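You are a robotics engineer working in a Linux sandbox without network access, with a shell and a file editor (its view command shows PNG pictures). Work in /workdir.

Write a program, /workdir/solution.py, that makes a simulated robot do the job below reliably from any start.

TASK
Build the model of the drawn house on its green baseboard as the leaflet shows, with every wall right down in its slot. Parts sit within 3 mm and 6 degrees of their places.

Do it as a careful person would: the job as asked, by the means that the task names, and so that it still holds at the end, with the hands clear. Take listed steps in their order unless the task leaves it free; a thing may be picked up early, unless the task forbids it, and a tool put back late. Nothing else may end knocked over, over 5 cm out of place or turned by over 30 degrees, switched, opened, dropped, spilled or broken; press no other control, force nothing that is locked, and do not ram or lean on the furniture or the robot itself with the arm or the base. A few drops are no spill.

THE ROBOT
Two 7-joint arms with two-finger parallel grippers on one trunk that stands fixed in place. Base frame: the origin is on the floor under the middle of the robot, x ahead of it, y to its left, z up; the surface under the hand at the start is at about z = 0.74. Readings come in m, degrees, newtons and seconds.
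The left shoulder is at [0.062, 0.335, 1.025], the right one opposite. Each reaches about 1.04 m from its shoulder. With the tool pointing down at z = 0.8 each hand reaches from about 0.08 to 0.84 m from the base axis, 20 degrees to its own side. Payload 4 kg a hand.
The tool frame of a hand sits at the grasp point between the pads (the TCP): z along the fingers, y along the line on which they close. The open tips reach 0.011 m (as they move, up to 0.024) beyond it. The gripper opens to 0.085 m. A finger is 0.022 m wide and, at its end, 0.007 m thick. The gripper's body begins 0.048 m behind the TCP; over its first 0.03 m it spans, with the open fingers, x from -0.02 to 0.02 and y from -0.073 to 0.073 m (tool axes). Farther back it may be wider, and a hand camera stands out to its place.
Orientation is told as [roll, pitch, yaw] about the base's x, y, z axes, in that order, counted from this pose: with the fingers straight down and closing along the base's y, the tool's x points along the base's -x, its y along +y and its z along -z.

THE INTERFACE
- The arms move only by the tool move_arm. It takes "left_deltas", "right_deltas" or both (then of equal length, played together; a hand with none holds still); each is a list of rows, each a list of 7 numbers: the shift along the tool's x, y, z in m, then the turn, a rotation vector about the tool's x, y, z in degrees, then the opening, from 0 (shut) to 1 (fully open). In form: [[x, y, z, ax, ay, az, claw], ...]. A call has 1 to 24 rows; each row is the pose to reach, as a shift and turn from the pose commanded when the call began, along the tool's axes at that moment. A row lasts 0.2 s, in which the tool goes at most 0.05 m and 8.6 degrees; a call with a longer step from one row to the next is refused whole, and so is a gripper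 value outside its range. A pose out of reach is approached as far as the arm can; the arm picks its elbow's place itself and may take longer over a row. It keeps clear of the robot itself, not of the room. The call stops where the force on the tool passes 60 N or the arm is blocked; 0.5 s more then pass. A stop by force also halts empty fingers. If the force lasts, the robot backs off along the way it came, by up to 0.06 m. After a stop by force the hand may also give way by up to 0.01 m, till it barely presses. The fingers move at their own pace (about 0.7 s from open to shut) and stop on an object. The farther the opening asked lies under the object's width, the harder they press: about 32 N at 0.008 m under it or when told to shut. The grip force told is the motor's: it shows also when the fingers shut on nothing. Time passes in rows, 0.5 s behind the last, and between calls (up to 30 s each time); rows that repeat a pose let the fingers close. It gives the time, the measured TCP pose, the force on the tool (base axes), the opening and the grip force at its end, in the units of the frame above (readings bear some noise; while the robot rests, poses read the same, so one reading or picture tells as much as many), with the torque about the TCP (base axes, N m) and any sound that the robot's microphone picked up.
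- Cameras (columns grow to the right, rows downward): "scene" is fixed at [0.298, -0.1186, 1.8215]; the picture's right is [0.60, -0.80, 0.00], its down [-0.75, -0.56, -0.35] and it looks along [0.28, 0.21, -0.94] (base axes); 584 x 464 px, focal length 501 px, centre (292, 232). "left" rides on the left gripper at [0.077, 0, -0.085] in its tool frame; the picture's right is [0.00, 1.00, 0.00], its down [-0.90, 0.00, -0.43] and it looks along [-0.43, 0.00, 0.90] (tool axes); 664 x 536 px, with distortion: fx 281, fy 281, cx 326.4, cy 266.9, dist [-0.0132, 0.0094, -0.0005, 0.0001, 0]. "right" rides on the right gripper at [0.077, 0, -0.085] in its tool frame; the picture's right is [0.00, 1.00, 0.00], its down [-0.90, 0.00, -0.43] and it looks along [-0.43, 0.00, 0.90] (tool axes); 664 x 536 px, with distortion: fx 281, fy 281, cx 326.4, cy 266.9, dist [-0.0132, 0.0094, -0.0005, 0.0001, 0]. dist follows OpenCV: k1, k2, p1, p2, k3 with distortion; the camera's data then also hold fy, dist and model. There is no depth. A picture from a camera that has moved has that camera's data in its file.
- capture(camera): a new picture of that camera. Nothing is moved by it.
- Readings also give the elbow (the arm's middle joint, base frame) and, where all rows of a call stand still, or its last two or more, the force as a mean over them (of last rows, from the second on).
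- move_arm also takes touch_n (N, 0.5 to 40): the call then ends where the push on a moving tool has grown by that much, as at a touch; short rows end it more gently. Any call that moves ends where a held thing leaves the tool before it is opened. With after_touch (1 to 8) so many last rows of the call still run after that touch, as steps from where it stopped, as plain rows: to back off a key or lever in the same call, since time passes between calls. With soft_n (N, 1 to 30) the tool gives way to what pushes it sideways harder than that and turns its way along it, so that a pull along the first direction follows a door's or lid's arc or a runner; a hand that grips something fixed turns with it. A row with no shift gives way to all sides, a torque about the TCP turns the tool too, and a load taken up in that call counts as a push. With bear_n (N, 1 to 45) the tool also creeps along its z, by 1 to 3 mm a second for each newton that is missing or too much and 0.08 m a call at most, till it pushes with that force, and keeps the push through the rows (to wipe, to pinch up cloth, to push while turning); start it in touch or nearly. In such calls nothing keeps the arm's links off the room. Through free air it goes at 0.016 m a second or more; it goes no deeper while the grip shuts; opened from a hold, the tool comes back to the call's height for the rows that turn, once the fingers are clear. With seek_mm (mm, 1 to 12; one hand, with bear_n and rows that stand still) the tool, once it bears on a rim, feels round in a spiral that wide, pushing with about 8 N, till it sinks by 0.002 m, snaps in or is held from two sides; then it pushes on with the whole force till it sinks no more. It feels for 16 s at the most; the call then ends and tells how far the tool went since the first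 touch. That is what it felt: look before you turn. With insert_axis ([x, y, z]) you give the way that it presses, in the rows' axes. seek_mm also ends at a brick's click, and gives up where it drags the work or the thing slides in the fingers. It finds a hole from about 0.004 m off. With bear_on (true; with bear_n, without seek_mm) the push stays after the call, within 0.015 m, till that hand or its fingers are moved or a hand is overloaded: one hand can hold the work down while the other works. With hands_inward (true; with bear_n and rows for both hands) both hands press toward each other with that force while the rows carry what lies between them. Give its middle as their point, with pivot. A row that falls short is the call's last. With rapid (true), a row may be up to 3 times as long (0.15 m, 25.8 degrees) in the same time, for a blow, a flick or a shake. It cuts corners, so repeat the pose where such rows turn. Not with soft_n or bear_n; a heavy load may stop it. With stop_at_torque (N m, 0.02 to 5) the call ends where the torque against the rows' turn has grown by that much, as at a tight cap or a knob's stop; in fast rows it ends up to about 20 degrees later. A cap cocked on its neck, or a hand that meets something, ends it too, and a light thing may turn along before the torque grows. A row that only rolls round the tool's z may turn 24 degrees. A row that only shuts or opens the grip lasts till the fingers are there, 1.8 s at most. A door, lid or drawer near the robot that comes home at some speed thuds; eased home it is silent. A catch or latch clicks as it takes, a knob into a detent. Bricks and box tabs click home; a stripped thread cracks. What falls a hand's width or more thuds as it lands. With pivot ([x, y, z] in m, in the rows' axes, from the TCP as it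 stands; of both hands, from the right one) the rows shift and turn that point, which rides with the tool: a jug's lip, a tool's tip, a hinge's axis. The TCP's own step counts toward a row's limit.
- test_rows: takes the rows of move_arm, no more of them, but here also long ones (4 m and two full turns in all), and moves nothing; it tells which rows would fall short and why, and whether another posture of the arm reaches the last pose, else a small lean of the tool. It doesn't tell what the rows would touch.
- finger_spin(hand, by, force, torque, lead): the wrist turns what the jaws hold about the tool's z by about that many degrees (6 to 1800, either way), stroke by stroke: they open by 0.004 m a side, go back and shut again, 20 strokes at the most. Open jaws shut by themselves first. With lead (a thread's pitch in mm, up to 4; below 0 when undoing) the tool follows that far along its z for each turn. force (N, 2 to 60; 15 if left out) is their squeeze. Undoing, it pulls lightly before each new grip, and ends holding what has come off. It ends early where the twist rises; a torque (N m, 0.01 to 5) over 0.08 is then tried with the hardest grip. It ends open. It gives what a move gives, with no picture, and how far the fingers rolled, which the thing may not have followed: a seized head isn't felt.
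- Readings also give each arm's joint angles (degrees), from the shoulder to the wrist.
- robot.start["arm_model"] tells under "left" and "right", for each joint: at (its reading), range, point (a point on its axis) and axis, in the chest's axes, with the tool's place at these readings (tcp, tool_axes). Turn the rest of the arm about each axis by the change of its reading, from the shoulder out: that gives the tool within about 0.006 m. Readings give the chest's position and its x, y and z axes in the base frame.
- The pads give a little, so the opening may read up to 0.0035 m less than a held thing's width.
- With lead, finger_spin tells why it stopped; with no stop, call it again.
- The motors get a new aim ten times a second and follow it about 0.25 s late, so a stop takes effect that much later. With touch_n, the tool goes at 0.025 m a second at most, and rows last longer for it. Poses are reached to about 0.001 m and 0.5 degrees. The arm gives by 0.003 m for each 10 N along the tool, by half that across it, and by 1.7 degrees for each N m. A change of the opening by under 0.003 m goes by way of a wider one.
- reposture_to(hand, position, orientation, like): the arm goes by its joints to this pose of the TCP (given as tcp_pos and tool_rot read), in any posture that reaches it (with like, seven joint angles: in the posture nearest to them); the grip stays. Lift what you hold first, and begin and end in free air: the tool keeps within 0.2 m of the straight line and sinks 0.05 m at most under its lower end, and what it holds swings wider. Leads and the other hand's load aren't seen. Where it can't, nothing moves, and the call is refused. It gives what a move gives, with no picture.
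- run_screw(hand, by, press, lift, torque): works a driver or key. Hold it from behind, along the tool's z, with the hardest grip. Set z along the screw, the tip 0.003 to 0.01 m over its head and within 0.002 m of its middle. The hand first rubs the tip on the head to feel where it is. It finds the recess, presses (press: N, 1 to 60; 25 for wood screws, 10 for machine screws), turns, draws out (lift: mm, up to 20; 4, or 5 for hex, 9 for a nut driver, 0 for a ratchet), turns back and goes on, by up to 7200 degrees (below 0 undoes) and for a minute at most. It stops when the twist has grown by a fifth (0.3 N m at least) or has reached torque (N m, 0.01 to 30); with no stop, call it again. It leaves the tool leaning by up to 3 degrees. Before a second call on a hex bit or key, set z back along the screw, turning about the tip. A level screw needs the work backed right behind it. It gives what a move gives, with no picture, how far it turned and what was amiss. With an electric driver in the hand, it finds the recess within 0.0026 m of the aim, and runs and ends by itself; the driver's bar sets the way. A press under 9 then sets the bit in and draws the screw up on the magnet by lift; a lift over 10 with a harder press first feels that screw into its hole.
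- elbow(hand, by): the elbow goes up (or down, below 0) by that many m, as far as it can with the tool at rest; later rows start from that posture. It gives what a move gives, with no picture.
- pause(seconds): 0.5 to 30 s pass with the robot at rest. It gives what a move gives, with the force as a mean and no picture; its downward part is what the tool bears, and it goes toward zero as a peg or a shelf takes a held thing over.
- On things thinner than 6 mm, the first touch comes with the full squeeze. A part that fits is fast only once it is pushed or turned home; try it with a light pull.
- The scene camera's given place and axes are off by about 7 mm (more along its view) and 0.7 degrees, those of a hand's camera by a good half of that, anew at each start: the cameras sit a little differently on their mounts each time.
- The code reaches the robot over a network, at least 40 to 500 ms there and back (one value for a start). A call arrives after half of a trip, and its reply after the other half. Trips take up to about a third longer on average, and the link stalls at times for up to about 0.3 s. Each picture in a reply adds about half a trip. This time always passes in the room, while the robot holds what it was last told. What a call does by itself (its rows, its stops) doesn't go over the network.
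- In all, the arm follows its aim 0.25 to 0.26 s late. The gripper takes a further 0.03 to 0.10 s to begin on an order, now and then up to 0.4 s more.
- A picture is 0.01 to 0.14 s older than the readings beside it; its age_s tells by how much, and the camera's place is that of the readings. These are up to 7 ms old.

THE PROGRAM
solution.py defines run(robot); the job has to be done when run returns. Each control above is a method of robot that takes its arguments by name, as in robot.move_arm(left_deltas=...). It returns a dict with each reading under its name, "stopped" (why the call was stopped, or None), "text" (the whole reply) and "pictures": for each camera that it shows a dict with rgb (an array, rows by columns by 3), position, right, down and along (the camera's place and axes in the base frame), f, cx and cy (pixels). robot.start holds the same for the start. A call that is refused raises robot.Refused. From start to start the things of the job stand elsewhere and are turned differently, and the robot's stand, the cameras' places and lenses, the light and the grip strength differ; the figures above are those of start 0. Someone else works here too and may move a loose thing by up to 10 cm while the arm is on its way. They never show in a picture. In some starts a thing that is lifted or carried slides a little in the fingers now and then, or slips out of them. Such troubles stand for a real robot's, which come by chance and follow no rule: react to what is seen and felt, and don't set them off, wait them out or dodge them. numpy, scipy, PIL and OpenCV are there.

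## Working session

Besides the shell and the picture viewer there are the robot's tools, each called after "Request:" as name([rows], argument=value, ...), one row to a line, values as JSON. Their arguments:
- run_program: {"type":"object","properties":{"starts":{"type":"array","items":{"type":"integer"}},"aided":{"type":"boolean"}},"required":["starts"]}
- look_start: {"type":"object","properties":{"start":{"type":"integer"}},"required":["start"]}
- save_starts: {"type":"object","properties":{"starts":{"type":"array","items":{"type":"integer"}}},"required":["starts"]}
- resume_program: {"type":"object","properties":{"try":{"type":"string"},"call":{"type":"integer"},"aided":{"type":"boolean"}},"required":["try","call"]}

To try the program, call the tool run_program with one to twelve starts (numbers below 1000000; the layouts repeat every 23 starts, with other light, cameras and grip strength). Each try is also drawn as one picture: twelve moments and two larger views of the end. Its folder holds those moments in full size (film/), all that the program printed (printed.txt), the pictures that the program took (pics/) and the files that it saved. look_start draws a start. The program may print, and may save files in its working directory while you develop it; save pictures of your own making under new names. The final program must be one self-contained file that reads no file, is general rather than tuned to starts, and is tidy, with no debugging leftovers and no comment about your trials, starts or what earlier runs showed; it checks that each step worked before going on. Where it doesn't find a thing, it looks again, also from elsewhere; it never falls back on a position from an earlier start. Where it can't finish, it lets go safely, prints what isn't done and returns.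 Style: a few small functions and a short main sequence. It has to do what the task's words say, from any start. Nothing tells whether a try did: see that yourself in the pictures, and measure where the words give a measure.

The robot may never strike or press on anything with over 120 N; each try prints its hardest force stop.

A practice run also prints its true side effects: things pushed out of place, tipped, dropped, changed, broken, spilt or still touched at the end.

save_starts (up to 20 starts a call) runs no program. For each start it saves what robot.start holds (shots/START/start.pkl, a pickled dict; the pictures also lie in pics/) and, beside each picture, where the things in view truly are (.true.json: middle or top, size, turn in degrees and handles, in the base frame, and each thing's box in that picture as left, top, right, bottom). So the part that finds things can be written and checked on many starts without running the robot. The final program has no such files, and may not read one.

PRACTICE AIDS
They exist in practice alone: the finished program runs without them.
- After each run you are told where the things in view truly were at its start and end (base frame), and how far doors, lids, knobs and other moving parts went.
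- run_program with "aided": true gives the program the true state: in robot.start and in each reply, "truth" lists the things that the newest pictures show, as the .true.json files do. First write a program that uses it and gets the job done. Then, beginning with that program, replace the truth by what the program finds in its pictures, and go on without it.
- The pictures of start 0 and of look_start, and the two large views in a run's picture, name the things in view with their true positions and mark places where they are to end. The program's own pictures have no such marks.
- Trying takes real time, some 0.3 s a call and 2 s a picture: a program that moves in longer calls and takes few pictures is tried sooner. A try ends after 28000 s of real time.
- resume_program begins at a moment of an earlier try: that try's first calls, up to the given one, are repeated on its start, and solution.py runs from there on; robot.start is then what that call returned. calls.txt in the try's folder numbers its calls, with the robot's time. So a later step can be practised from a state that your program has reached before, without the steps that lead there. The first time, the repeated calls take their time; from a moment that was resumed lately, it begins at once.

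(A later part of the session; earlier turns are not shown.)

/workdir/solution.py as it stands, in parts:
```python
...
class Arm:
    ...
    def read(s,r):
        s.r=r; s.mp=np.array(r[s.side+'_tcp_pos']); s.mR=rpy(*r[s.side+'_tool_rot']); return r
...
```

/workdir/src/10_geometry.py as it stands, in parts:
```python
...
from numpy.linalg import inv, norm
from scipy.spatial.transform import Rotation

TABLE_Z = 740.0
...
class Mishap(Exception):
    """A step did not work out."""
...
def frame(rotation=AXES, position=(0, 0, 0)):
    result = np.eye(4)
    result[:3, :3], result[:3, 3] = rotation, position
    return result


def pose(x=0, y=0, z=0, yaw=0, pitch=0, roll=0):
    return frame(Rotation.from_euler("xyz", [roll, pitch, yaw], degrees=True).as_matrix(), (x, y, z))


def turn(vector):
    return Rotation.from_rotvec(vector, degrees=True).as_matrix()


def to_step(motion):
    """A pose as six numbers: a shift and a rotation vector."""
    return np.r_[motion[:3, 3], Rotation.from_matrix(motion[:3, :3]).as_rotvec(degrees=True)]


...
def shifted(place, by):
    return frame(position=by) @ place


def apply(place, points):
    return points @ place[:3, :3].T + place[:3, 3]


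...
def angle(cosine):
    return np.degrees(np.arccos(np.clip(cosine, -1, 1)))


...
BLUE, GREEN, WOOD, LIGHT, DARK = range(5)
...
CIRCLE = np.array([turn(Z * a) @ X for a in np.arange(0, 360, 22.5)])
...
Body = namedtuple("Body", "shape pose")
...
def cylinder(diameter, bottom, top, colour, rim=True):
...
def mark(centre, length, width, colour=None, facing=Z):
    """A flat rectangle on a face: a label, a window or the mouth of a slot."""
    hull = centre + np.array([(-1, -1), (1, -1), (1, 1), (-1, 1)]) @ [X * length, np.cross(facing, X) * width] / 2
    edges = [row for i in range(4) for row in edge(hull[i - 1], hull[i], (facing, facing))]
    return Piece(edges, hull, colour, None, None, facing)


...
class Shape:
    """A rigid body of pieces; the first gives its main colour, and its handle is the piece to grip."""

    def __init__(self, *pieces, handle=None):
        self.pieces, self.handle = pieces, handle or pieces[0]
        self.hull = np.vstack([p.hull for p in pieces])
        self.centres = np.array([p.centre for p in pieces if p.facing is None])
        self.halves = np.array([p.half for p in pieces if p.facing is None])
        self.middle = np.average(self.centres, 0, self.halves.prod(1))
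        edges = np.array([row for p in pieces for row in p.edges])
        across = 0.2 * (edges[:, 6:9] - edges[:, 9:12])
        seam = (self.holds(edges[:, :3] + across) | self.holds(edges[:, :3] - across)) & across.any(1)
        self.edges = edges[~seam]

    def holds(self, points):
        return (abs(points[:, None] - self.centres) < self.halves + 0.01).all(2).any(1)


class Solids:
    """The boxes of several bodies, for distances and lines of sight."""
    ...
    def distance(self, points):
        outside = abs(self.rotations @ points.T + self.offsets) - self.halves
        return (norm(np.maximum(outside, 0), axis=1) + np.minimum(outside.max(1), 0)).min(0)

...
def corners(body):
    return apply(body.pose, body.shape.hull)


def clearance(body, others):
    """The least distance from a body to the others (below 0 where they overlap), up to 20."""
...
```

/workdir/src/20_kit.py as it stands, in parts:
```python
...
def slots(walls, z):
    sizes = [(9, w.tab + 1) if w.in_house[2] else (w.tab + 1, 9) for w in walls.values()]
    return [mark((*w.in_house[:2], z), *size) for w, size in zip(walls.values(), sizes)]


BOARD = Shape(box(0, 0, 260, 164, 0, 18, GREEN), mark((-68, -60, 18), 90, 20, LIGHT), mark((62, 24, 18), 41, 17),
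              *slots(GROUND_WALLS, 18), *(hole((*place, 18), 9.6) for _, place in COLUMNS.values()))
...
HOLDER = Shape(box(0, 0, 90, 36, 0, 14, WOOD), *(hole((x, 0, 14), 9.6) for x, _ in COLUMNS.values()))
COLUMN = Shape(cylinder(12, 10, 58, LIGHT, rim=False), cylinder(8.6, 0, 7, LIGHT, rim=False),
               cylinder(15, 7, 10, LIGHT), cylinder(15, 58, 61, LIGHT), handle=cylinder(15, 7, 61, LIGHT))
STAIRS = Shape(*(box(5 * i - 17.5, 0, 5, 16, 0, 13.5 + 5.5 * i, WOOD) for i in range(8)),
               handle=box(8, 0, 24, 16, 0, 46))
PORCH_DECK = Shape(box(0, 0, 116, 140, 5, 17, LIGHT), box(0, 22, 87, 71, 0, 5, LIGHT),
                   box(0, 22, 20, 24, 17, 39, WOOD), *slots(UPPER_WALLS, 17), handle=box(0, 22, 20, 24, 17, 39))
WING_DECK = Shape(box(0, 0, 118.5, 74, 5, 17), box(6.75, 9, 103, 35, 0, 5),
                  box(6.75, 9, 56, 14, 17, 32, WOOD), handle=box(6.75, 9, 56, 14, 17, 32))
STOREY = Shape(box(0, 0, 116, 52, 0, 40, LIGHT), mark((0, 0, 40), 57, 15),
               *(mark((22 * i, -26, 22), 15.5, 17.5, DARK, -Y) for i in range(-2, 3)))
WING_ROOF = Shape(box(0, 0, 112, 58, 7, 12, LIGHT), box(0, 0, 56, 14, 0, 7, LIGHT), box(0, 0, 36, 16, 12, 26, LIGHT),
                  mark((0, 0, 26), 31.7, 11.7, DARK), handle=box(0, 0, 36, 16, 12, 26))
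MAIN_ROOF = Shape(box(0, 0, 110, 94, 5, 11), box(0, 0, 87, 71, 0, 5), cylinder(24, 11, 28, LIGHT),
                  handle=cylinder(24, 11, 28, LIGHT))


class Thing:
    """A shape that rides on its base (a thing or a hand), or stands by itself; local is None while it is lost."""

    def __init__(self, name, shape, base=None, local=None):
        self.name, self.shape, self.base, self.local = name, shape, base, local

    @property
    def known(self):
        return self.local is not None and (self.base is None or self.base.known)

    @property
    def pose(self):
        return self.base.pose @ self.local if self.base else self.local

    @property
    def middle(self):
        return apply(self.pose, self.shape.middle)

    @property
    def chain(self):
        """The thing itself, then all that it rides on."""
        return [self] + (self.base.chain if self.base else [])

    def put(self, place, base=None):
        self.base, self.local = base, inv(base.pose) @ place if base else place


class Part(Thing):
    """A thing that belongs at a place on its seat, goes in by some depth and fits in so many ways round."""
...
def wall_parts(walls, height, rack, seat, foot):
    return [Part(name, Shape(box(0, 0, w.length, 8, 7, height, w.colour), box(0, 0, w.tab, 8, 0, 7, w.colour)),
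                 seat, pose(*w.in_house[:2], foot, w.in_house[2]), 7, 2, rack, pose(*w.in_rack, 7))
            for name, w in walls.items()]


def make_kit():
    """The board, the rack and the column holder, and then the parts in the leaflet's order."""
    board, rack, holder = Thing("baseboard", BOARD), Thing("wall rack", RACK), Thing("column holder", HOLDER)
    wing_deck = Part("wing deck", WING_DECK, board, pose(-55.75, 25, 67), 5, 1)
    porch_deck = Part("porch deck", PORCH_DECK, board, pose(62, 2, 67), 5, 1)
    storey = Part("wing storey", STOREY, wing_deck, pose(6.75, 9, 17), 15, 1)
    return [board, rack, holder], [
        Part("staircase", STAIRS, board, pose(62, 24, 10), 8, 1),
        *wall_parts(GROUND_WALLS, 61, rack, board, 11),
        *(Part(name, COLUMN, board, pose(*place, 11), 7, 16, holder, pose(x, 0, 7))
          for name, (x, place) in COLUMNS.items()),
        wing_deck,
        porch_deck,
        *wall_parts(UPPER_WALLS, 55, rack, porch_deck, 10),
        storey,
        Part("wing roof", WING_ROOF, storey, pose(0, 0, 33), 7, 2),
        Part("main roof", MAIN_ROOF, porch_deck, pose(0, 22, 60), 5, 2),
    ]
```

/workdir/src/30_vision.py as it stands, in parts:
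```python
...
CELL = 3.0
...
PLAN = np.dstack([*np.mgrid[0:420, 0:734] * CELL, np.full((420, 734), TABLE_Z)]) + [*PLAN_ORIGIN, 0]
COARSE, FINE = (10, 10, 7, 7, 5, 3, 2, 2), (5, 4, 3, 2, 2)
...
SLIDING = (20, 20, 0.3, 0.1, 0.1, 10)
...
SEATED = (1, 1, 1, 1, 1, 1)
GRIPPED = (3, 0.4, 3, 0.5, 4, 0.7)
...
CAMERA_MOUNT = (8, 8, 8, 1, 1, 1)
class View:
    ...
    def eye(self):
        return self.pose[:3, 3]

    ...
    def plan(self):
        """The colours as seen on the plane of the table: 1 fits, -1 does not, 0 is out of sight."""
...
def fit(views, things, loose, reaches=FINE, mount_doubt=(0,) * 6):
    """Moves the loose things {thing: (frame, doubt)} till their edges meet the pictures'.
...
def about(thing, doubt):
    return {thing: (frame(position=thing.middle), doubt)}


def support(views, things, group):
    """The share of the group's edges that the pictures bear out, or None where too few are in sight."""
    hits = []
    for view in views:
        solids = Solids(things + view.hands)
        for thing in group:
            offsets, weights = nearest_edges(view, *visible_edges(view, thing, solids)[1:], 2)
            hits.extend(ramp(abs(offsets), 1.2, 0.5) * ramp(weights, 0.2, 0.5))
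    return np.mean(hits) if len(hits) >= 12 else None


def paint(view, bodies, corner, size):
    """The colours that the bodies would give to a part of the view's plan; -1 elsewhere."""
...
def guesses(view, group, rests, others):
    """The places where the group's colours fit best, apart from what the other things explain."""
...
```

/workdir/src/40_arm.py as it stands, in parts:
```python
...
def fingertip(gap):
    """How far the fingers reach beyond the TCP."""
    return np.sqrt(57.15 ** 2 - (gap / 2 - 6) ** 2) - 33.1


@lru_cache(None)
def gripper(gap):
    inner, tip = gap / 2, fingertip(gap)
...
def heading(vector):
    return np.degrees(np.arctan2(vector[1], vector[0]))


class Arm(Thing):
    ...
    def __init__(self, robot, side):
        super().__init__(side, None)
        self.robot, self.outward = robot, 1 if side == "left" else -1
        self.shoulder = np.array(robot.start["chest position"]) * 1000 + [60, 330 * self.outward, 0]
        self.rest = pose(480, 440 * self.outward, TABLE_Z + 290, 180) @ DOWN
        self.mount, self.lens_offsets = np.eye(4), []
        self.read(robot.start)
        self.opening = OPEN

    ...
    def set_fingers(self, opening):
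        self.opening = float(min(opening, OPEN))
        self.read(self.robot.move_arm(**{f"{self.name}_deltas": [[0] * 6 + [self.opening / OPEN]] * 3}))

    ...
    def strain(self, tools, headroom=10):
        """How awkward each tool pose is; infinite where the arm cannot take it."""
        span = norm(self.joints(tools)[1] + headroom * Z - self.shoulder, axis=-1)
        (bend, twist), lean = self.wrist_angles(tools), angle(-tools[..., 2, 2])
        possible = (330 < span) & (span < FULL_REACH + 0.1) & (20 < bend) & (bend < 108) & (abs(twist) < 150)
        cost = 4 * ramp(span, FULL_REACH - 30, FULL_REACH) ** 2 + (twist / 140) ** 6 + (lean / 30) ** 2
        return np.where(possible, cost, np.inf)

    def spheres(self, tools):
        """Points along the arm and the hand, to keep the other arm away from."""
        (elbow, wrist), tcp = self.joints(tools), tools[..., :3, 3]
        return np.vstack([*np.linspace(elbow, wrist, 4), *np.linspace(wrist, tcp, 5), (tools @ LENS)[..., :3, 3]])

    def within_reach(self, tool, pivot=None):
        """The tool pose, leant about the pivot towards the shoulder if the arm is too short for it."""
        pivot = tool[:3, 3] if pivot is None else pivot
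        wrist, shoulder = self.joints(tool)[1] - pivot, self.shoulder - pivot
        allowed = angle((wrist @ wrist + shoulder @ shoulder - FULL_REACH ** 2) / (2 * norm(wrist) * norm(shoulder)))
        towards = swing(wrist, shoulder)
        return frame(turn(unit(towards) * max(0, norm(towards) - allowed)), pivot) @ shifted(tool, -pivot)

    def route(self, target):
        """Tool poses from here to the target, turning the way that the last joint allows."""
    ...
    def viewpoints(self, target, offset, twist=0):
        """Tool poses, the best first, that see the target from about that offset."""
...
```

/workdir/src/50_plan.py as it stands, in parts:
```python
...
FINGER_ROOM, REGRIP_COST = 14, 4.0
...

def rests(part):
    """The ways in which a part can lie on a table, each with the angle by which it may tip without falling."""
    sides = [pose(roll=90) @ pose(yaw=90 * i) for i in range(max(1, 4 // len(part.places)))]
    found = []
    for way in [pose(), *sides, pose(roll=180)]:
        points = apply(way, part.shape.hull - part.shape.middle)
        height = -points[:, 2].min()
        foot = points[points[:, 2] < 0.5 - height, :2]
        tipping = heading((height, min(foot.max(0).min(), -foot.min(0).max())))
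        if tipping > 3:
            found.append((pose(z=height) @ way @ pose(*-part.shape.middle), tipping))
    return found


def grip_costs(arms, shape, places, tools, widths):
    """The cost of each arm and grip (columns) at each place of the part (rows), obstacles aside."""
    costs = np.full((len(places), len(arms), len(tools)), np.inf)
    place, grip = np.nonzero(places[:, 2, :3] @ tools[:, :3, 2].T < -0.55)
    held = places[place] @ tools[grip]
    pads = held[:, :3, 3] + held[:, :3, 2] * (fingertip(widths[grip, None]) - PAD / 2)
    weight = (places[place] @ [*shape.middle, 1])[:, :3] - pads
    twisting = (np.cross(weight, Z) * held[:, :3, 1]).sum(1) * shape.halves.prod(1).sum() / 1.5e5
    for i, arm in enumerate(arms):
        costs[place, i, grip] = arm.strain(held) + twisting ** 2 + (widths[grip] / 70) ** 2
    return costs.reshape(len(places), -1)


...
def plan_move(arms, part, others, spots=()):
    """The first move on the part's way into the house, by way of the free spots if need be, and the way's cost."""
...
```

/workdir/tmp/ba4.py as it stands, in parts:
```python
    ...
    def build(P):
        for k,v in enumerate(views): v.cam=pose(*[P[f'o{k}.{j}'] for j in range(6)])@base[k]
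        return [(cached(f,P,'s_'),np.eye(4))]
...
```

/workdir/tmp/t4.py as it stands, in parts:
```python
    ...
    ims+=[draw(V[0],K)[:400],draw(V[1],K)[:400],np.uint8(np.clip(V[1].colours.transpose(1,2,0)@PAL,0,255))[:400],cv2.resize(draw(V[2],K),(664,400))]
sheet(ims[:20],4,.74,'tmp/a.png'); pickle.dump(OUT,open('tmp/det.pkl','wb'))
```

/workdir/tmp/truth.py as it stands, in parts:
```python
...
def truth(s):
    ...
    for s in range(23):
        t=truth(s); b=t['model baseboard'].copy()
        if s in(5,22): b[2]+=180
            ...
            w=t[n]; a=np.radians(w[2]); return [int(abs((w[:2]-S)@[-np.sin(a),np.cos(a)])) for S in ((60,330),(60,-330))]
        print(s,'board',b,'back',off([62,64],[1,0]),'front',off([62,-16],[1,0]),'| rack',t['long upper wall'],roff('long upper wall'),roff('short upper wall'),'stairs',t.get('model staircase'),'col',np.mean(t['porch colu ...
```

```bash
cd /workdir && cat > src/60_job.py <<'E'
# ---------------------------------------------------------------- the job

ARM_SPACING = 150


class Bench:
    """The two arms, and what they know of the things on the table."""

    def __init__(self, robot):
        self.arms = [Arm(robot, "left"), Arm(robot, "right")]
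        self.stands, self.parts = make_kit()
        self.board = self.stands[0]
        self.table = np.zeros(PLAN.shape[:2], bool)
        self.skyline = TABLE_Z + 72

    @property
    def things(self):
        return [thing for thing in self.stands + self.parts if thing.known]

    @property
    def lost(self):
        return sorted((t for t in self.stands + self.parts if t.local is None), key=lambda t: -t.shape.volume)

    def group(self, thing):
        return [thing] + [part for part in self.parts if thing in part.chain[1:]]

    def besides(self, thing):
        return [other for other in self.things if thing not in other.chain]

    def other(self, arm):
        return self.arms[arm is self.arms[0]]

    def look(self, arm):
        return arm.look(self.other(arm))


def overhead(bench, arm, tool):
    """The tool pose, raised so that the hand and its load pass over everything."""
    load = np.vstack([corners(thing) for thing in bench.group(arm)])
    return shifted(tool, Z * max(0, bench.skyline + 20 - apply(tool @ inv(arm.pose), load)[:, 2].min()))


def way_over(bench, arm, target):
    """The way to the target, or to above it, and whether it keeps clear of the other arm."""
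    path, other = [arm.within_reach(overhead(bench, arm, tool)) for tool in arm.route(target)], bench.other(arm)
    return path, cdist(arm.spheres(np.array(path + [target])), other.spheres(other.pose)).min() > ARM_SPACING


def travel(bench, arm, target):
    path, clear = way_over(bench, arm, target)
    if not clear and target is not arm.rest:
        travel(bench, bench.other(arm), bench.other(arm).rest)
    if not arm.move(*path):
        raise Mishap(f"the {arm.name} arm was stopped on its way")


def watch(bench, arm, target):
    """Points the idle hand's camera at the target, from as near as the other arm allows."""
    for farther in (1, 1.3, 1.6):
        for tool in arm.viewpoints(target, np.array([-170, 190 * farther * arm.outward, 210]))[:5]:
            if way_over(bench, arm, tool)[1]:
                return travel(bench, arm, tool)


def look_from(bench, arm, target, offset, twist=0):
    tools = arm.viewpoints(np.array(target), np.array(offset), twist)
    travel(bench, arm, tools[0] if tools else arm.rest)
    return bench.look(arm)


def recognise(bench, thing, views):
    """Searches the views for a thing that stands by itself, and tells whether it was found."""
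    group, found = bench.group(thing), [(0.35, None)]
    thing.put(np.eye(4))
    bodies = [Body(member.shape, member.pose) for member in group]
    guessed = [guess for view in views for guess in guesses(view, bodies, [np.eye(4)], bench.besides(thing))]
    for score, place in sorted(guessed, key=lambda guess: -guess[0])[:6]:
        thing.put(place)
        fit(views, bench.things, about(thing, SLIDING), COARSE[2:])
        found.append((score * support(views, bench.things, group), thing.pose))
    thing.put(max(found, key=lambda guess: guess[0])[1])
    note('recognise', thing.name, sorted([round(float(f[0]), 2) for f in found[1:]])[::-1], thing.known and to_step(thing.pose))  # DEV
    return thing.known


def survey(bench, wanted):
    """Looks over the whole table, from further places while a wanted thing is missing."""
    for sideways, lean in ((250, 0), (100, 150), (400, -150)):
        views = [look_from(bench, arm, (x, sideways * arm.outward, TABLE_Z), (offset, lean * arm.outward, 400))
                 for arm in bench.arms for x, offset in ((540, -20), (720, -120))]
        if all([thing.known or recognise(bench, thing, views) for thing in wanted]):
            for view in views:
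                bench.table |= (view.plan[BLUE] > 0) | (paint(view, bench.things, (0, 0), bench.table.shape) > 0)
            return
    raise Mishap("cannot find the " + ", the ".join(thing.name for thing in wanted if not thing.known))


def calibrate(bench, arm):
    """Learns how the hand's camera sits on its mount, by looking at the board from all round."""
    board = bench.board
    views = [look_from(bench, arm, board.middle, (-100 + x, 50 * arm.outward + y, 230), twist)
             for x, y, twist in ((0, 70, -130), (-70, 0, -60), (70, 0, 0), (0, -70, 60), (-40, 40, 130))]
    mount = fit(views, [board], about(board, SLIDING), (20, 20, 14, 14) + COARSE, CAMERA_MOUNT)
    note('calibrate', arm.name, to_step(mount), to_step(board.pose), [support([view], [board], [board]) for view in views])  # DEV
    if min(support([view], [board], [board]) for view in views) < 0.8:
        board.put(None)
        raise Mishap("the baseboard is not where it was")
    arm.mount = arm.mount @ mount


def confirm(bench, thing, views):
    """Takes a thing as lost unless the views show it where it is thought to be."""
    share = support(views, bench.things, bench.group(thing))
    note('confirm', thing.name, share, to_step(thing.local))  # DEV
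    if share < 0.5:
        thing.put(None)
        raise Mishap(f"the {thing.name} is not where it was")


def relocate(bench, part, views):
    """Measures anew where a part is, and first the stand that it is on."""
    for thing in dict.fromkeys([part.chain[-1], part]):
        fit(views, bench.things, about(thing, SEATED if thing.base else SLIDING), FINE if thing.base else COARSE)
        confirm(bench, thing, views)


def examine(bench, part):
    """Looks at a loose part from both of its sides, to be sure which way round it is."""
    arm = min(bench.arms, key=lambda arm: norm(arm.shoulder - part.middle))
    middle, across = part.middle, part.pose[:3, 1] * [100, 100, 0]
    if not recognise(bench, part, [look_from(bench, arm, middle, side * across + [-40, 0, 250]) for side in (1, -1)]):
        raise Mishap(f"the {part.name} is not where it was")


def free_spots(bench, part):
    """Places on the table with room to set the part down."""
    table = cv2.morphologyEx(np.uint8(bench.table), cv2.MORPH_CLOSE, np.ones((5, 5)))
    radius = norm(part.shape.hull - part.shape.middle, axis=1).max()
    spots = PLAN[::12, ::12][cv2.distanceTransform(table, cv2.DIST_L2, 5)[::12, ::12] * CELL > radius + 15]
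    spots = spots[Solids(bench.besides(part)).distance(spots + 10 * Z) > radius + 15]
    return sorted(spots, key=lambda spot: max(norm(spot - arm.shoulder) for arm in bench.arms))[:16]


def choose_move(bench, part):
    move, cost = plan_move(bench.arms, part, bench.besides(part))
    if cost > 2 * REGRIP_COST:
        move, cost = plan_move(bench.arms, part, bench.besides(part), free_spots(bench, part))
    if not move:
        raise Mishap(f"no grip takes the {part.name} to its place")
    note('plan', part.name, move.arm.name, 'w', move.width, 'final', move.final, 'cost', cost, 'lean', angle(-(part.pose @ move.grip)[2, 2]), to_step(move.place))  # DEV
    return move


def pick(bench, part, move):
    arm = move.arm
    travel(bench, arm, shifted(part.pose @ move.grip, 60 * Z))
    relocate(bench, part, [bench.look(arm)])
    tool = part.pose @ move.grip
    arm.opening = min(move.width + FINGER_ROOM, OPEN)
    if not (arm.move(shifted(tool, 32 * Z), stride=15) and arm.move(tool, stride=4, touch_n=5)):
        raise Mishap(f"the fingers met something above the {part.name}")
    note('at grip', to_step(inv(tool) @ arm.pose))  # DEV
    arm.set_fingers(0)
    note('gap', arm.gap)  # DEV
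    if abs(arm.gap - move.width) > 4:
        raise Mishap(f"the fingers missed the {part.name}")
    part.base, part.local = arm, inv(move.grip)
    arm.move(shifted(arm.pose, 12 * Z), stride=4)


def measure(bench, arm, part, goal):
    """Measures with both cameras how the part sits in the fingers, and where the house is."""
    if arm.gap < 4:
        part.put(None)
        raise Mishap(f"the {part.name} slipped out of the fingers")
    views = [bench.look(arm), bench.look(bench.other(arm))]
    loose = about(bench.board, SLIDING) if goal.base else {}
    before = part.local  # DEV
    fit(views, bench.things, {**loose, part: (arm.pose @ pose(z=12), GRIPPED)}, COARSE[2:])
    note('measure', to_step(inv(goal.pose) @ part.pose), 'slip', to_step(inv(before) @ part.local), [support([v], bench.things, g) for v in views for g in ([part], bench.group(bench.board))], to_step(bench.board.pose)[[0, 1, 5]])  # DEV
    return views


def bring(arm, part, place, **how):
    return arm.move(place @ inv(part.local), **how)


def misfit(part, place):
    """How far the part's corners are from those of a place, at most: sideways, and upwards."""
    offsets = corners(part) - corners(Body(part.shape, place))
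    return norm(offsets[:, :2], axis=1).max(), offsets[:, 2].max()


def roomy_side(bench, part, goal):
    """A small shift that keeps the part off its neighbours while it goes down past them."""
    shifts = [np.zeros(3), *(3 * CIRCLE[::2] @ goal.pose[:3, :3].T * [1, 1, 0])]
    ghosts = [Body(part.shape, shifted(goal.pose, shift + (part.depth + 5) * Z)) for shift in shifts]
    return shifts[np.argmax([min(3.5, clearance(ghost, bench.besides(part))) for ghost in ghosts])]


def lower(bench, arm, part, goal):
    """Carries the part over its goal and lowers it, measuring on the way, till it is right down."""
    depth = part.depth if goal.base else 0
    aside = roomy_side(bench, part, goal)
    travel(bench, arm, shifted(goal.pose, aside + (depth + 25) * Z) @ inv(part.local))
    watch(bench, bench.other(arm), goal.middle)
    views = measure(bench, arm, part, goal)
    if goal.base:
        confirm(bench, bench.board, views)
    bring(arm, part, shifted(goal.pose, aside + (part.pose[2, 3] - goal.pose[2, 3] - 8) * Z))
    if not bring(arm, part, shifted(goal.pose, aside + (depth + 10) * Z), stride=5, touch_n=5):
        raise Mishap(f"the {part.name} met something on its way down")
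    for attempt in range(4):
        for height in (4, 3, 2.5, 2):
            measure(bench, arm, part, goal)
            if height < 4 and misfit(part, goal.pose)[0] < 0.5:
                break
            bring(arm, part, shifted(goal.pose, (depth + height) * Z), stride=3, touch_n=5)
        bring(arm, part, shifted(goal.pose, -2.5 * Z), stride=1, touch_n=6)
        note('down', to_step(inv(goal.pose) @ part.pose))  # DEV
        if part.middle[2] - goal.middle[2] < 1.2:
            return
        arm.move(shifted(arm.pose, (depth + 4) * Z), stride=3)
    raise Mishap(f"the {part.name} does not go in")


def let_go(bench, arm):
    arm.set_fingers(arm.gap + FINGER_ROOM)
    arm.move(shifted(arm.pose, 30 * Z), overhead(bench, arm, shifted(arm.pose, 60 * Z)), stride=15)
    arm.set_fingers(OPEN)


def carry_out(bench, part, move):
    goal = Thing("goal", part.shape)
    goal.put(move.place, part.seat if move.final else None)
    pick(bench, part, move)
    lower(bench, move.arm, part, goal)
    part.put(goal.pose, goal.base)
    bench.skyline = max(bench.skyline, corners(part)[:, 2].max())
    let_go(bench, move.arm)
    relocate(bench, part, [bench.look(arm) for arm in bench.arms])
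    note('placed', part.name, to_step(inv(goal.pose) @ part.pose))  # DEV


def run(robot):
    bench = Bench(robot)
    for arm in bench.arms:
        travel(bench, arm, arm.rest)
    survey(bench, [bench.board])
    for arm in bench.arms:
        calibrate(bench, arm)
    survey(bench, bench.lost)
    for part in bench.parts:
        if not part.base:
            examine(bench, part)
        while part.base is not part.seat:
            carry_out(bench, part, choose_move(bench, part))
    for arm in bench.arms:
        travel(bench, arm, arm.rest)
E
python - <<'E'
s=open('/workdir/src/10_geometry.py').read()
s=s.replace("from scipy.spatial.transform","from scipy.spatial.distance import cdist\nfrom scipy.spatial.transform")
s=s.replace("        edges = np.array([row for p in pieces","        self.volume = 8 * self.halves.prod(1).sum()\n        edges = np.array([row for p in pieces")
open('/workdir/src/10_geometry.py','w').write(s)
s=open('/workdir/src/50_plan.py').read()
s=s.replace("shape.halves.prod(1).sum() / 1.5e5","shape.volume / 1.2e6")
open('/workdir/src/50_plan.py','w').write(s)
s=open('/workdir/src/30_vision.py').read()
s=s.replace(''', or None where too few are in sight."""''','''."""''').replace("return np.mean(hits) if len(hits) >= 12 else None","return sum(hits) / max(len(hits), 12)")
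open('/workdir/src/30_vision.py','w').write(s)
E
cat > src/dev_tail.txt <<'E'


import pickle, time, traceback
np.set_printoptions(suppress=True, precision=2, linewidth=250)
LOG, NOTES = [], []


def _fmt(a):
    if isinstance(a, (float, np.floating)):
        return f'{a:.2f}'
    if isinstance(a, (list, tuple, np.ndarray)):
        return '[' + ' '.join(_fmt(x) for x in a) + ']'
    return str(a)


def note(*a):
    NOTES.append(f'{len(LOG) - 1:4d} ' + ' '.join(_fmt(x) for x in a))


def _strip(r):
    r = dict(r)
    r['pictures'] = {c: {k: v for k, v in p.items() if k != 'rgb'} for c, p in (r.get('pictures') or {}).items()}
    return r


class Logged:
    def __init__(self, robot):
        self.robot, self.start, self.Refused = robot, robot.start, robot.Refused
        LOG.append(('start', {}, _strip(robot.start)))

    def __getattr__(self, name):
        def call(**kw):
            r = getattr(self.robot, name)(**kw)
            LOG.append((name, kw, _strip(r)))
            extra = [l for l in r['text'].split('\n') if l and not l.startswith(('t:', 'left_', 'right_', 'chest', 'left joints', 'right joints', 'stops so far'))]
            if extra and name != 'capture':
                s = 'left' if 'left_deltas' in kw else 'right'
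                note('   >>', r.get('t'), ' | '.join(extra).replace('the force on the tool changed by as much as was asked', 'touch').replace("; the commanded pose now lies on the row's line, as far along as the tool got", ''), r.get(s + '_ft_force'))
            return r
        return call


_run = run


def run(robot):
    t0 = time.process_time()
    try:
        _run(Logged(robot))
    except Exception:
        note(traceback.format_exc())
        print(traceback.format_exc()[-400:])
    finally:
        print('calls', len(LOG), 'pics', sum(l[0] == 'capture' for l in LOG), 'cpu', round(time.process_time() - t0))
        if not hasattr(robot, 'replay'):
            pickle.dump(LOG, open('log.pkl', 'wb'))
            open('notes.txt', 'w').write('\n'.join(NOTES) + '\n')
E
cat > build.py <<'E'
"""python build.py [final]: joins src/*.py into solution.py (dev build keeps '# DEV' lines and adds logging)."""
import glob,sys
def source(dev=True):
    s=''.join(open(f).read() for f in sorted(glob.glob('/workdir/src/*.py')))
    if dev: return s+open('/workdir/src/dev_tail.txt').read()
    return ''.join(l for l in s.splitlines(True) if not l.rstrip().endswith('# DEV'))
if __name__=='__main__':
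    s=source(sys.argv[1:]!=['final']); compile(s,'solution.py','exec'); open('/workdir/solution.py','w').write(s); print(s.count('\n'),'lines')
E
python build.py; cat tmp/t4.log | cut -c1-260
```

```text
1077 lines
0: baba 0.83*0.99v2(0.16) wara 0.56*0.96v2(0.00) pode 0.86*0.97v1(0.20) wist 0.85*0.95v1(0.31) wide 0.71*0.92v1(0.23) maro 0.75*1.00v2(0.00) wiro 0.79*0.81v1(0.25) coho 0.73*0.95v0(0.15) stst 0.71*1.00v2(0.00) 36
1: baba 0.79*0.96v0(0.14) wara 0.53*0.97v2(0.00) pode 0.85*1.00v1(0.28) wist 0.81*1.00v1(0.47) wide 0.87*1.00v2(0.19) maro 0.87*1.00v2(0.07) wiro 0.78*0.99v2(0.25) coho 0.68*0.98v1(0.00) stst 0.75*1.00v1(0.27) 36
2: baba 0.72*0.96v0(0.15) wara 0.50*0.99v2(0.00) pode 0.86*0.97v1(0.00) wist 0.82*0.93v1(0.32) wide 0.83*1.00v1(0.00) maro 0.27*1.00v1(0.00) wiro 0.55*0.71v1(0.35) coho 0.72*0.96v0(0.14) stst 0.70*0.98v1(0.18) 37
```

```bash
cd /workdir && cat > tmp/p1.py <<'E'
import sys; sys.path[:0]=['/workdir','/workdir/tmp']
import build; exec(build.source())
from truth import truth
class Fake:
    def __init__(s,n): s.start=pickle.load(open(f'shots/{n}/start.pkl','rb'))
DET=pickle.load(open('tmp/det.pkl','rb'))
def setup(s):
    b=Bench(Fake(s)); N={t.name:t for t in b.stands+b.parts}; T=truth(s)
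    for t in b.lost:
        if (s,t.name) in DET: p=DET[s,t.name]; t.put(pose(p[0,3],p[1,3],740,heading(p[:3,0])))
    x=T['model baseboard']; b.board.put(pose(x[0],x[1],740,x[2]+180*(s in(5,22))))
    x=T['long upper wall']; N['wall rack'].put(pose(x[0],x[1],740,x[2])@pose(61,-75))
    front=min(corners(t)[:,0].min() for t in b.things)-20
    b.table=(PLAN[...,0]>front)&(PLAN[...,0]<b.board.pose[0,3]+130)&(abs(PLAN[...,1])<600)
    return b
if __name__=='__main__':
  for s in eval(sys.argv[1]):
    b=setup(s); line=f'{s:2d}'; t0=time.time()
    for p in b.parts:
        line+=' '+''.join(w[0] for w in p.name.split())+':'
        if not p.known: line+='?'; p.put(p.seat.pose@p.places[0],p.seat); continue
        for k in range(5):
            try: m=choose_move(b,p)
            except Mishap: line+='FAIL'; p.put(p.seat.pose@p.places[0],p.seat); break
            line+=f"{m.arm.name[0].upper()}{m.width}/{angle(-(p.pose@m.grip)[2,2]):.0f}"
            if k==0: c=NOTES[-1].split('cost ')[1].split()[0]
            p.put(m.place,p.seat if m.final else None)
            if m.final: line+=f'({float(c):.0f})'; break
    print(line,round(time.time()-t0),'s',flush=True)
E
OMP_NUM_THREADS=1 timeout 500 python tmp/p1.py "[4,0,2]"
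```

```text
 4 s:R16/0(0) tgw:R8/0(1) spw:L8/8(0) adw:R8/8(0) aww:R8/0(1) lpw:R8/23(1) wew:L8/0(0) www:L8/0(0) wbw:L8/0(0) lc:R15/0(0) rc:R15/0(0) wd:R14/0(1) pd:R24/0(0) lgw:R8/15(1) suw:L8/8(0) lbw:L8/8(0) luw:L8/23(1) ws:R52/0(1) wr:R16/0(0) mr:R24/0(0) 1 s
 0 s:L24/8(0) tgw:L8/8(1) spw:L70/8(2) adw:L8/0(0) aww:L8/0(1) lpw:L8/23(1) wew:L8/0(0) www:L8/0(0) wbw:L8/0(0) lc:L15/0(0) rc:R15/0(0) wd:R14/45(6) pd:L24/8(0) lgw:L8/8(0) suw:L70/8(2) lbw:L8/0(0) luw:L8/30(2) ws:L52/30(3) wr:L16/8(0) mr:R24/15(1) 0 s
 2 s:R24/8(1) tgw:L8/15(2) spw:L8/8(1) adw:L8/15(1) aww:L8/0(2) lpw:L8/45(7) wew:L8/8(0) www:L8/0(0) wbw:L8/23(3) lc:L15/0(0) rc:R15/0(0) wd:R56/22(5) pd:R24/23(2) lgw:L8/22(1) suw:L8/15(1) lbw:L8/15(1) luw:L8/45(8) ws:R52/38(8) wr:R16/38(7) mr:? 1 s
```

```bash
cd /workdir && cat > tmp/ed.py <<'E'
def sub(name,old,new,count=1):
    import glob
    f=glob.glob(f'/workdir/src/*{name}*')[0]; s=open(f).read()
    assert s.count(old)>=1 and (count==0 or s.count(old)==count),(name,old[:60],s.count(old))
    open(f,'w').write(s.replace(old,new))
def cut(name,a,b,new):
    import glob
    f=glob.glob(f'/workdir/src/*{name}*')[0]; s=open(f).read(); i=s.index(a); j=s.index(b,i) if b else len(s)
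    open(f,'w').write(s[:i]+new+s[j:])
E
python - <<'E'
import sys; sys.path.insert(0,'/workdir/tmp'); from ed import *
sub('geometry','''the first gives its main colour, and its handle is the piece to grip."""

    def __init__(self, *pieces, handle=None):
        self.pieces, self.handle = pieces, handle or pieces[0]''','''the first gives its main colour. A handle is a piece and the axes to grip it along."""

    def __init__(self, *pieces, handles=()):
        self.pieces, self.handles = pieces, handles''')
cut('kit','COLUMN = Shape','class Thing','''COLUMN = Shape(cylinder(12, 10, 58, LIGHT, rim=False), cylinder(8.6, 0, 7, LIGHT, rim=False),
               cylinder(15, 7, 10, LIGHT), cylinder(15, 58, 61, LIGHT), handles=[(cylinder(15, 7, 61, LIGHT), [0])])
STAIRS = Shape(*(box(5 * i - 17.5, 0, 5, 16, 0, 13.5 + 5.5 * i, WOOD) for i in range(8)),
               handles=[(box(8, 0, 24, 16, 0, 46), [1]), (box(0, 0, 40, 16, 0, 13), [0])])
PORCH_DECK = slab(box(0, 0, 116, 140, 5, 17, LIGHT), box(0, 22, 20, 24, 17, 39, WOOD),
                  box(0, 22, 87, 71, 0, 5, LIGHT), *slots(UPPER_WALLS, 17))
WING_DECK = slab(box(0, 0, 118.5, 74, 5, 17), box(6.75, 9, 56, 14, 17, 32, WOOD), box(6.75, 9, 103, 35, 0, 5))
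WING_ROOF = slab(box(0, 0, 112, 58, 7, 12, LIGHT), box(0, 0, 36, 16, 12, 26, LIGHT),
                 box(0, 0, 56, 14, 0, 7, LIGHT), mark((0, 0, 26), 31.7, 11.7, DARK))
MAIN_ROOF = slab(box(0, 0, 110, 94, 5, 11), cylinder(24, 11, 28, LIGHT), box(0, 0, 87, 71, 0, 5))
STOREY = block(box(0, 0, 116, 52, 0, 40, LIGHT), mark((0, 0, 40), 57, 15),
               *(mark((22 * i, -26, 22), 15.5, 17.5, DARK, -Y) for i in range(-2, 3)))


''')
sub('kit','''BOARD = Shape''','''def block(body, *details):
    return Shape(body, *details, handles=[(body, np.flatnonzero(body.half < 36))])


def slab(plate, knob, *details):
    return Shape(plate, knob, *details, handles=[(knob, [0, 1])])


BOARD = Shape''')
sub('kit','Part(name, Shape(box(0, 0, w.length','Part(name, block(box(0, 0, w.length')
sub('kit','(cylinder(15, 7, 61, LIGHT), [0])','(cylinder(15, 7, 61, LIGHT), [0, 1])')
cut('plan','@lru_cache(None)\ndef grips','def rests','''def grips_across(handle, axis):
    """The ways to close the fingers on a handle along one of its axes: tool pose and width."""
    centre, half = handle.hull.mean(0), np.ptp(handle.hull, axis=0) / 2
    spins = range(0, 90, 18) if len(handle.hull) > len(CORNERS) else [0]
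    width, bite = round(2 * half[axis]), np.minimum(2 * half - 2, PAD)
    for y, lean in product((AXES[axis], -AXES[axis]), np.arange(0, 360, 7.5)):
        z = turn(y * lean) @ AXES[axis - 1]
        x = np.cross(y, z)
        at_rim = -np.sign(z) * (half - bite + PAD / 2 * (abs(x) + abs(z)))
        pads = [at_rim * a for a in AXES if abs(z @ a) > 0.6] + [at_rim] * int(abs(z).max() < 0.87)
        for pad, spin in product(pads, spins):
            yield pose(*centre, spin) @ frame(np.c_[x, y, z], pad - z * (fingertip(width) - PAD / 2)), width


@lru_cache(None)
def grips(shape):
    ways = [way for handle, axes in shape.handles for axis in axes for way in grips_across(handle, axis)]
    return [np.array(column) for column in zip(*ways)]


''')
sub('arm','pose(480, 440 * self.outward, TABLE_Z + 290, 180)','pose(350, 530 * self.outward, TABLE_Z + 290, 180)')
sub('arm','''        return np.where(possible, cost, np.inf)''','''        across = np.minimum(tools[..., 1, 3] * self.outward, 0)
        return np.where(possible, cost + (across / 250) ** 2, np.inf)''')
E
OMP_NUM_THREADS=1 timeout 500 python tmp/p1.py "[4,3]" && python build.py
```

```text
 4 s:R16/0(0) tgw:R8/0(2) spw:L8/8(0) adw:R8/8(1) aww:L8/0(1) lpw:L8/23(2) wew:L8/0(0) www:L8/0(0) wbw:L8/0(0) lc:R15/0(0) rc:R15/0(0) wd:R14/0(1) pd:R24/0(0) lgw:R8/15(1) suw:L8/8(0) lbw:L8/8(1) luw:L8/23(2) ws:R52/0(1) wr:R16/0(0) mr:R24/0(0) 1 s
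 3 s:L16/0(0) tgw:L8/0(1) spw:L8/0(0) adw:L8/0(0) aww:L8/0(1) lpw:L8/0(0) wew:L8/0(0) www:L8/0(0) wbw:L8/0(0) lc:L15/0(0) rc:R15/0(0) wd:R14/8(2) pd:R24/0(0) lgw:L8/0(0) suw:L8/0(0) lbw:L8/0(0) luw:L8/8(0) ws:R52/8(2) wr:R16/15(1) mr:R24/0(0) 0 s
1083 lines
```

Request:
run_program(starts=[3])

```text
start 3: the program ran to its end; ended at 11 s after 3 calls; force stops 0; side effects: none; picture: runs/008_start3/film.png
truly, at the start (base frame, m): model baseboard middle [0.604, 0.045, 0.749], turned -96.0 degrees; arched door wall middle [0.61, 0.287, 0.777], turned -78.0 degrees; arched window wall middle [0.463, 0.257, 0.777], turned -78.0 degrees; tall glazed wall middle [0.512, 0.267, 0.777], turned -78.0 degrees; short plain wall middle [0.708, 0.307, 0.777], turned -78.0 degrees; long plain wall middle [0.536, 0.396, 0.777], turned -78.0 degrees; wing end wall middle [0.561, 0.277, 0.777], turned -78.0 degrees; wing back wall middle [0.585, 0.406, 0.777], turned -78.0 degrees; wing window wall middle [0.438, 0.376, 0.777], turned -78.0 degrees; short upper wall middle [0.683, 0.427, 0.774], turned -78.0 degrees; long upper wall middle [0.634, 0.417, 0.774], turned -78.0 degrees; low glazed wall middle [0.659, 0.297, 0.774], turned -78.0 degrees; long boarded wall middle [0.487, 0.386, 0.774], turned -78.0 degrees; porch column middle [0.471, 0.099, 0.777], turned -89.0 degrees; porch column middle [0.472, 0.049, 0.777], turned -89.0 degrees; model staircase middle [0.431, -0.053, 0.766], turned 26.0 degrees
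truly, at the end (base frame, m): model baseboard middle [0.604, 0.045, 0.749], turned -96.0 degrees; arched door wall middle [0.61, 0.287, 0.777], turned -78.0 degrees; arched window wall middle [0.463, 0.257, 0.777], turned -78.0 degrees; tall glazed wall middle [0.512, 0.267, 0.777], turned -78.0 degrees; short plain wall middle [0.708, 0.307, 0.777], turned -78.0 degrees; long plain wall middle [0.536, 0.396, 0.777], turned -78.0 degrees; wing end wall middle [0.561, 0.277, 0.777], turned -78.0 degrees; wing back wall middle [0.585, 0.406, 0.777], turned -78.0 degrees; wing window wall middle [0.438, 0.376, 0.777], turned -78.0 degrees; short upper wall middle [0.683, 0.427, 0.774], turned -78.0 degrees; long upper wall middle [0.634, 0.417, 0.774], turned -78.0 degrees; low glazed wall middle [0.659, 0.297, 0.774], turned -78.0 degrees; long boarded wall middle [0.487, 0.386, 0.774], turned -78.0 degrees; porch column middle [0.471, 0.099, 0.777], turned -89.0 degrees; porch column middle [0.472, 0.049, 0.777], turned -89.0 degrees; model staircase middle [0.431, -0.053, 0.766], turned 26.0 degrees
Traceback (most recent call last):
  File "solution.py", line 1075, in run
    _run(Logged(robot))
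    ~~~~^^^^^^^^^^^^^^^
  File "solution.py", line 1015, in run
    travel(bench, arm, arm.rest)
    ~~~~~~^^^^^^^^^^^^^^^^^^^^^^
  File "solution.py", line 821, in travel
    raise Mishap(f"the {arm.name} arm was stopped on its way")
<run_path>.Mishap: the right arm was stopped on its way

calls 4 pics 0 cpu 0
```

```bash
cd /workdir && head -5 runs/008_start3/notes.txt; python - <<'E'
import pickle,numpy as np
L=pickle.load(open('runs/008_start3/log.pkl','rb'))
for n,kw,r in L:
    print(n,{k:len(v) for k,v in kw.items()},r['t'],[ (r[s+'_tcp_pos'],r[s+'_tool_rot'],r[s+'_joint angles']) for s in ('left','right')])
for s in range(23):
    r=pickle.load(open(f'shots/{s}/start.pkl','rb')); print(s,*[ (np.round(r[s+'_tcp_pos'],2).tolist(),np.round(r[s+'_joint angles']).astype(int).tolist()) for s in ('left','right')])
E
```

```text
head: cannot open 'runs/008_start3/notes.txt' for reading: No such file or directory
Traceback (most recent call last):
  File "<stdin>", line 2, in <module>
FileNotFoundError: [Errno 2] No such file or directory: 'runs/008_start3/log.pkl'
```

```bash
cd /workdir && ls runs/008_start3; cat runs/008_start3/calls.txt; python - <<'E'
import pickle,numpy as np
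for s in range(23):
    r=pickle.load(open(f'shots/{s}/start.pkl','rb')); print(s,*[ (np.round(r[s+'_tcp_pos'],2).tolist(),np.round(r[s+'_joint angles']).astype(int).tolist()) for s in ('left','right')])
E
```

```text
calls.txt
film
film.png
pics
printed.txt
solution.py
1 5.6 s move_arm
2 7.3 s move_arm
3 10.5 s move_arm
0 ([0.51, 0.41, 1.05], [26, 28, 59, 81, -24, 84, -148]) ([0.53, -0.11, 1.0], [9, 34, -28, 73, 16, 77, 143])
1 ([0.47, 0.27, 1.09], [-24, 20, -47, 81, 15, 85, 158]) ([0.52, -0.16, 1.0], [-4, 33, -41, 79, 21, 76, 142])
2 ([0.52, 0.36, 1.02], [23, 24, 40, 86, -16, 76, -162]) ([0.45, -0.1, 1.08], [14, 21, -24, 76, 9, 84, 142])
3 ([0.48, 0.25, 1.06], [-23, 23, -49, 84, 18, 81, 153]) ([0.51, -0.19, 1.04], [-10, 30, -48, 77, 22, 82, 144])
4 ([0.44, 0.13, 1.08], [6, 19, -30, 81, 10, 83, 144]) ([0.5, -0.22, 1.0], [-22, 33, -59, 88, 28, 76, 140])
5 ([0.44, 0.32, 1.08], [126, -42, 76, 90, 41, 98, 134]) ([0.53, -0.13, 1.03], [3, 33, -37, 71, 19, 82, 142])
6 ([0.42, 0.19, 1.07], [-3, 13, -31, 90, 7, 79, 151]) ([0.5, -0.22, 0.99], [-18, 31, -51, 89, 24, 72, 144])
7 ([0.45, 0.31, 1.04], [-48, 38, -90, 92, 38, 88, 136]) ([0.45, -0.11, 1.07], [13, 21, -26, 79, 9, 82, 142])
8 ([0.53, 0.12, 1.0], [5, 34, -34, 74, 19, 77, 142]) ([0.52, -0.34, 0.99], [-39, 39, -67, 85, 36, 80, 151])
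9 ([0.5, 0.21, 1.0], [-11, 28, -40, 86, 18, 73, 149]) ([0.5, -0.22, 1.06], [-24, 31, -64, 79, 28, 86, 142])
10 ([0.52, 0.16, 1.01], [-1, 30, -34, 78, 17, 77, 146]) ([0.49, -0.24, 0.99], [-24, 32, -58, 90, 28, 74, 142])
11 ([0.49, 0.23, 1.01], [-17, 27, -47, 86, 20, 75, 148]) ([0.48, -0.26, 1.05], [-34, 35, -77, 85, 34, 87, 138])
12 ([0.47, 0.28, 1.03], [-38, 30, -71, 90, 29, 80, 144]) ([0.44, -0.12, 1.06], [3, 21, -37, 81, 13, 82, 140])
13 ([0.53, 0.34, 1.0], [-40, 41, -72, 83, 39, 83, 148]) ([0.45, -0.08, 1.08], [20, 22, -18, 73, 7, 86, 142])
14 ([0.51, 0.19, 1.05], [-5, 27, -37, 76, 16, 82, 149]) ([0.42, -0.2, 1.07], [-19, 15, -51, 90, 12, 80, 147])
15 ([0.44, 0.13, 1.06], [0, 21, -40, 84, 14, 80, 139]) ([0.41, -0.2, 1.09], [-26, 18, -63, 88, 16, 84, 143])
16 ([0.49, 0.23, 1.06], [-28, 33, -70, 81, 31, 87, 139]) ([0.51, -0.19, 1.05], [-11, 30, -48, 76, 22, 84, 144])
17 ([0.49, 0.23, 1.02], [-22, 29, -55, 86, 24, 77, 145]) ([0.52, -0.16, 1.0], [-4, 32, -41, 80, 21, 76, 143])
18 ([0.43, 0.16, 1.08], [0, 16, -34, 84, 9, 82, 146]) ([0.51, -0.19, 1.04], [-11, 30, -48, 77, 22, 82, 144])
19 ([0.53, 0.33, 1.01], [32, 30, 53, 84, -24, 78, -158]) ([0.46, -0.05, 1.0], [22, 27, -20, 80, 9, 74, 137])
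20 ([0.43, 0.63, 0.98], [-30, 25, 14, 86, -6, 69, -136]) ([0.48, -0.26, 1.0], [-27, 27, -54, 92, 23, 72, 149])
21 ([0.52, 0.31, 0.99], [-30, 34, -54, 86, 28, 75, 154]) ([0.43, -0.16, 1.08], [-5, 18, -42, 84, 12, 83, 143])
22 ([0.4, 0.66, 0.98], [-43, 25, 2, 86, -1, 69, -135]) ([0.43, -0.17, 1.08], [-9, 18, -45, 85, 13, 82, 144])
```

View /workdir/runs/008_start3/film.png

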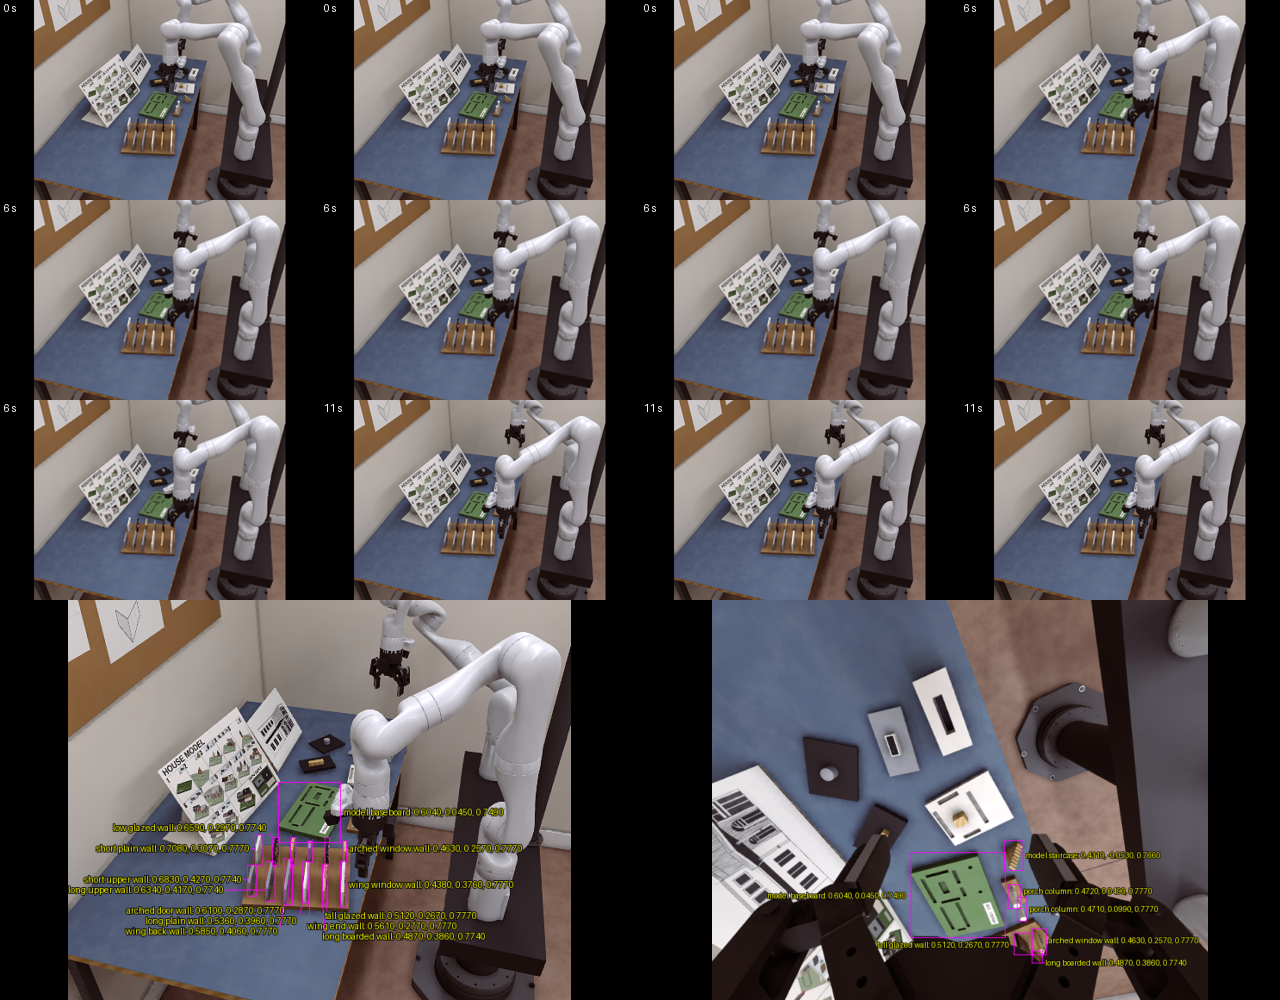

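```bash
cd /workdir && sed -i "s/if not hasattr(robot, 'replay'):/if type(robot).__name__ != 'Replay':/" src/dev_tail.txt && python build.py
```

```text
1083 lines
```

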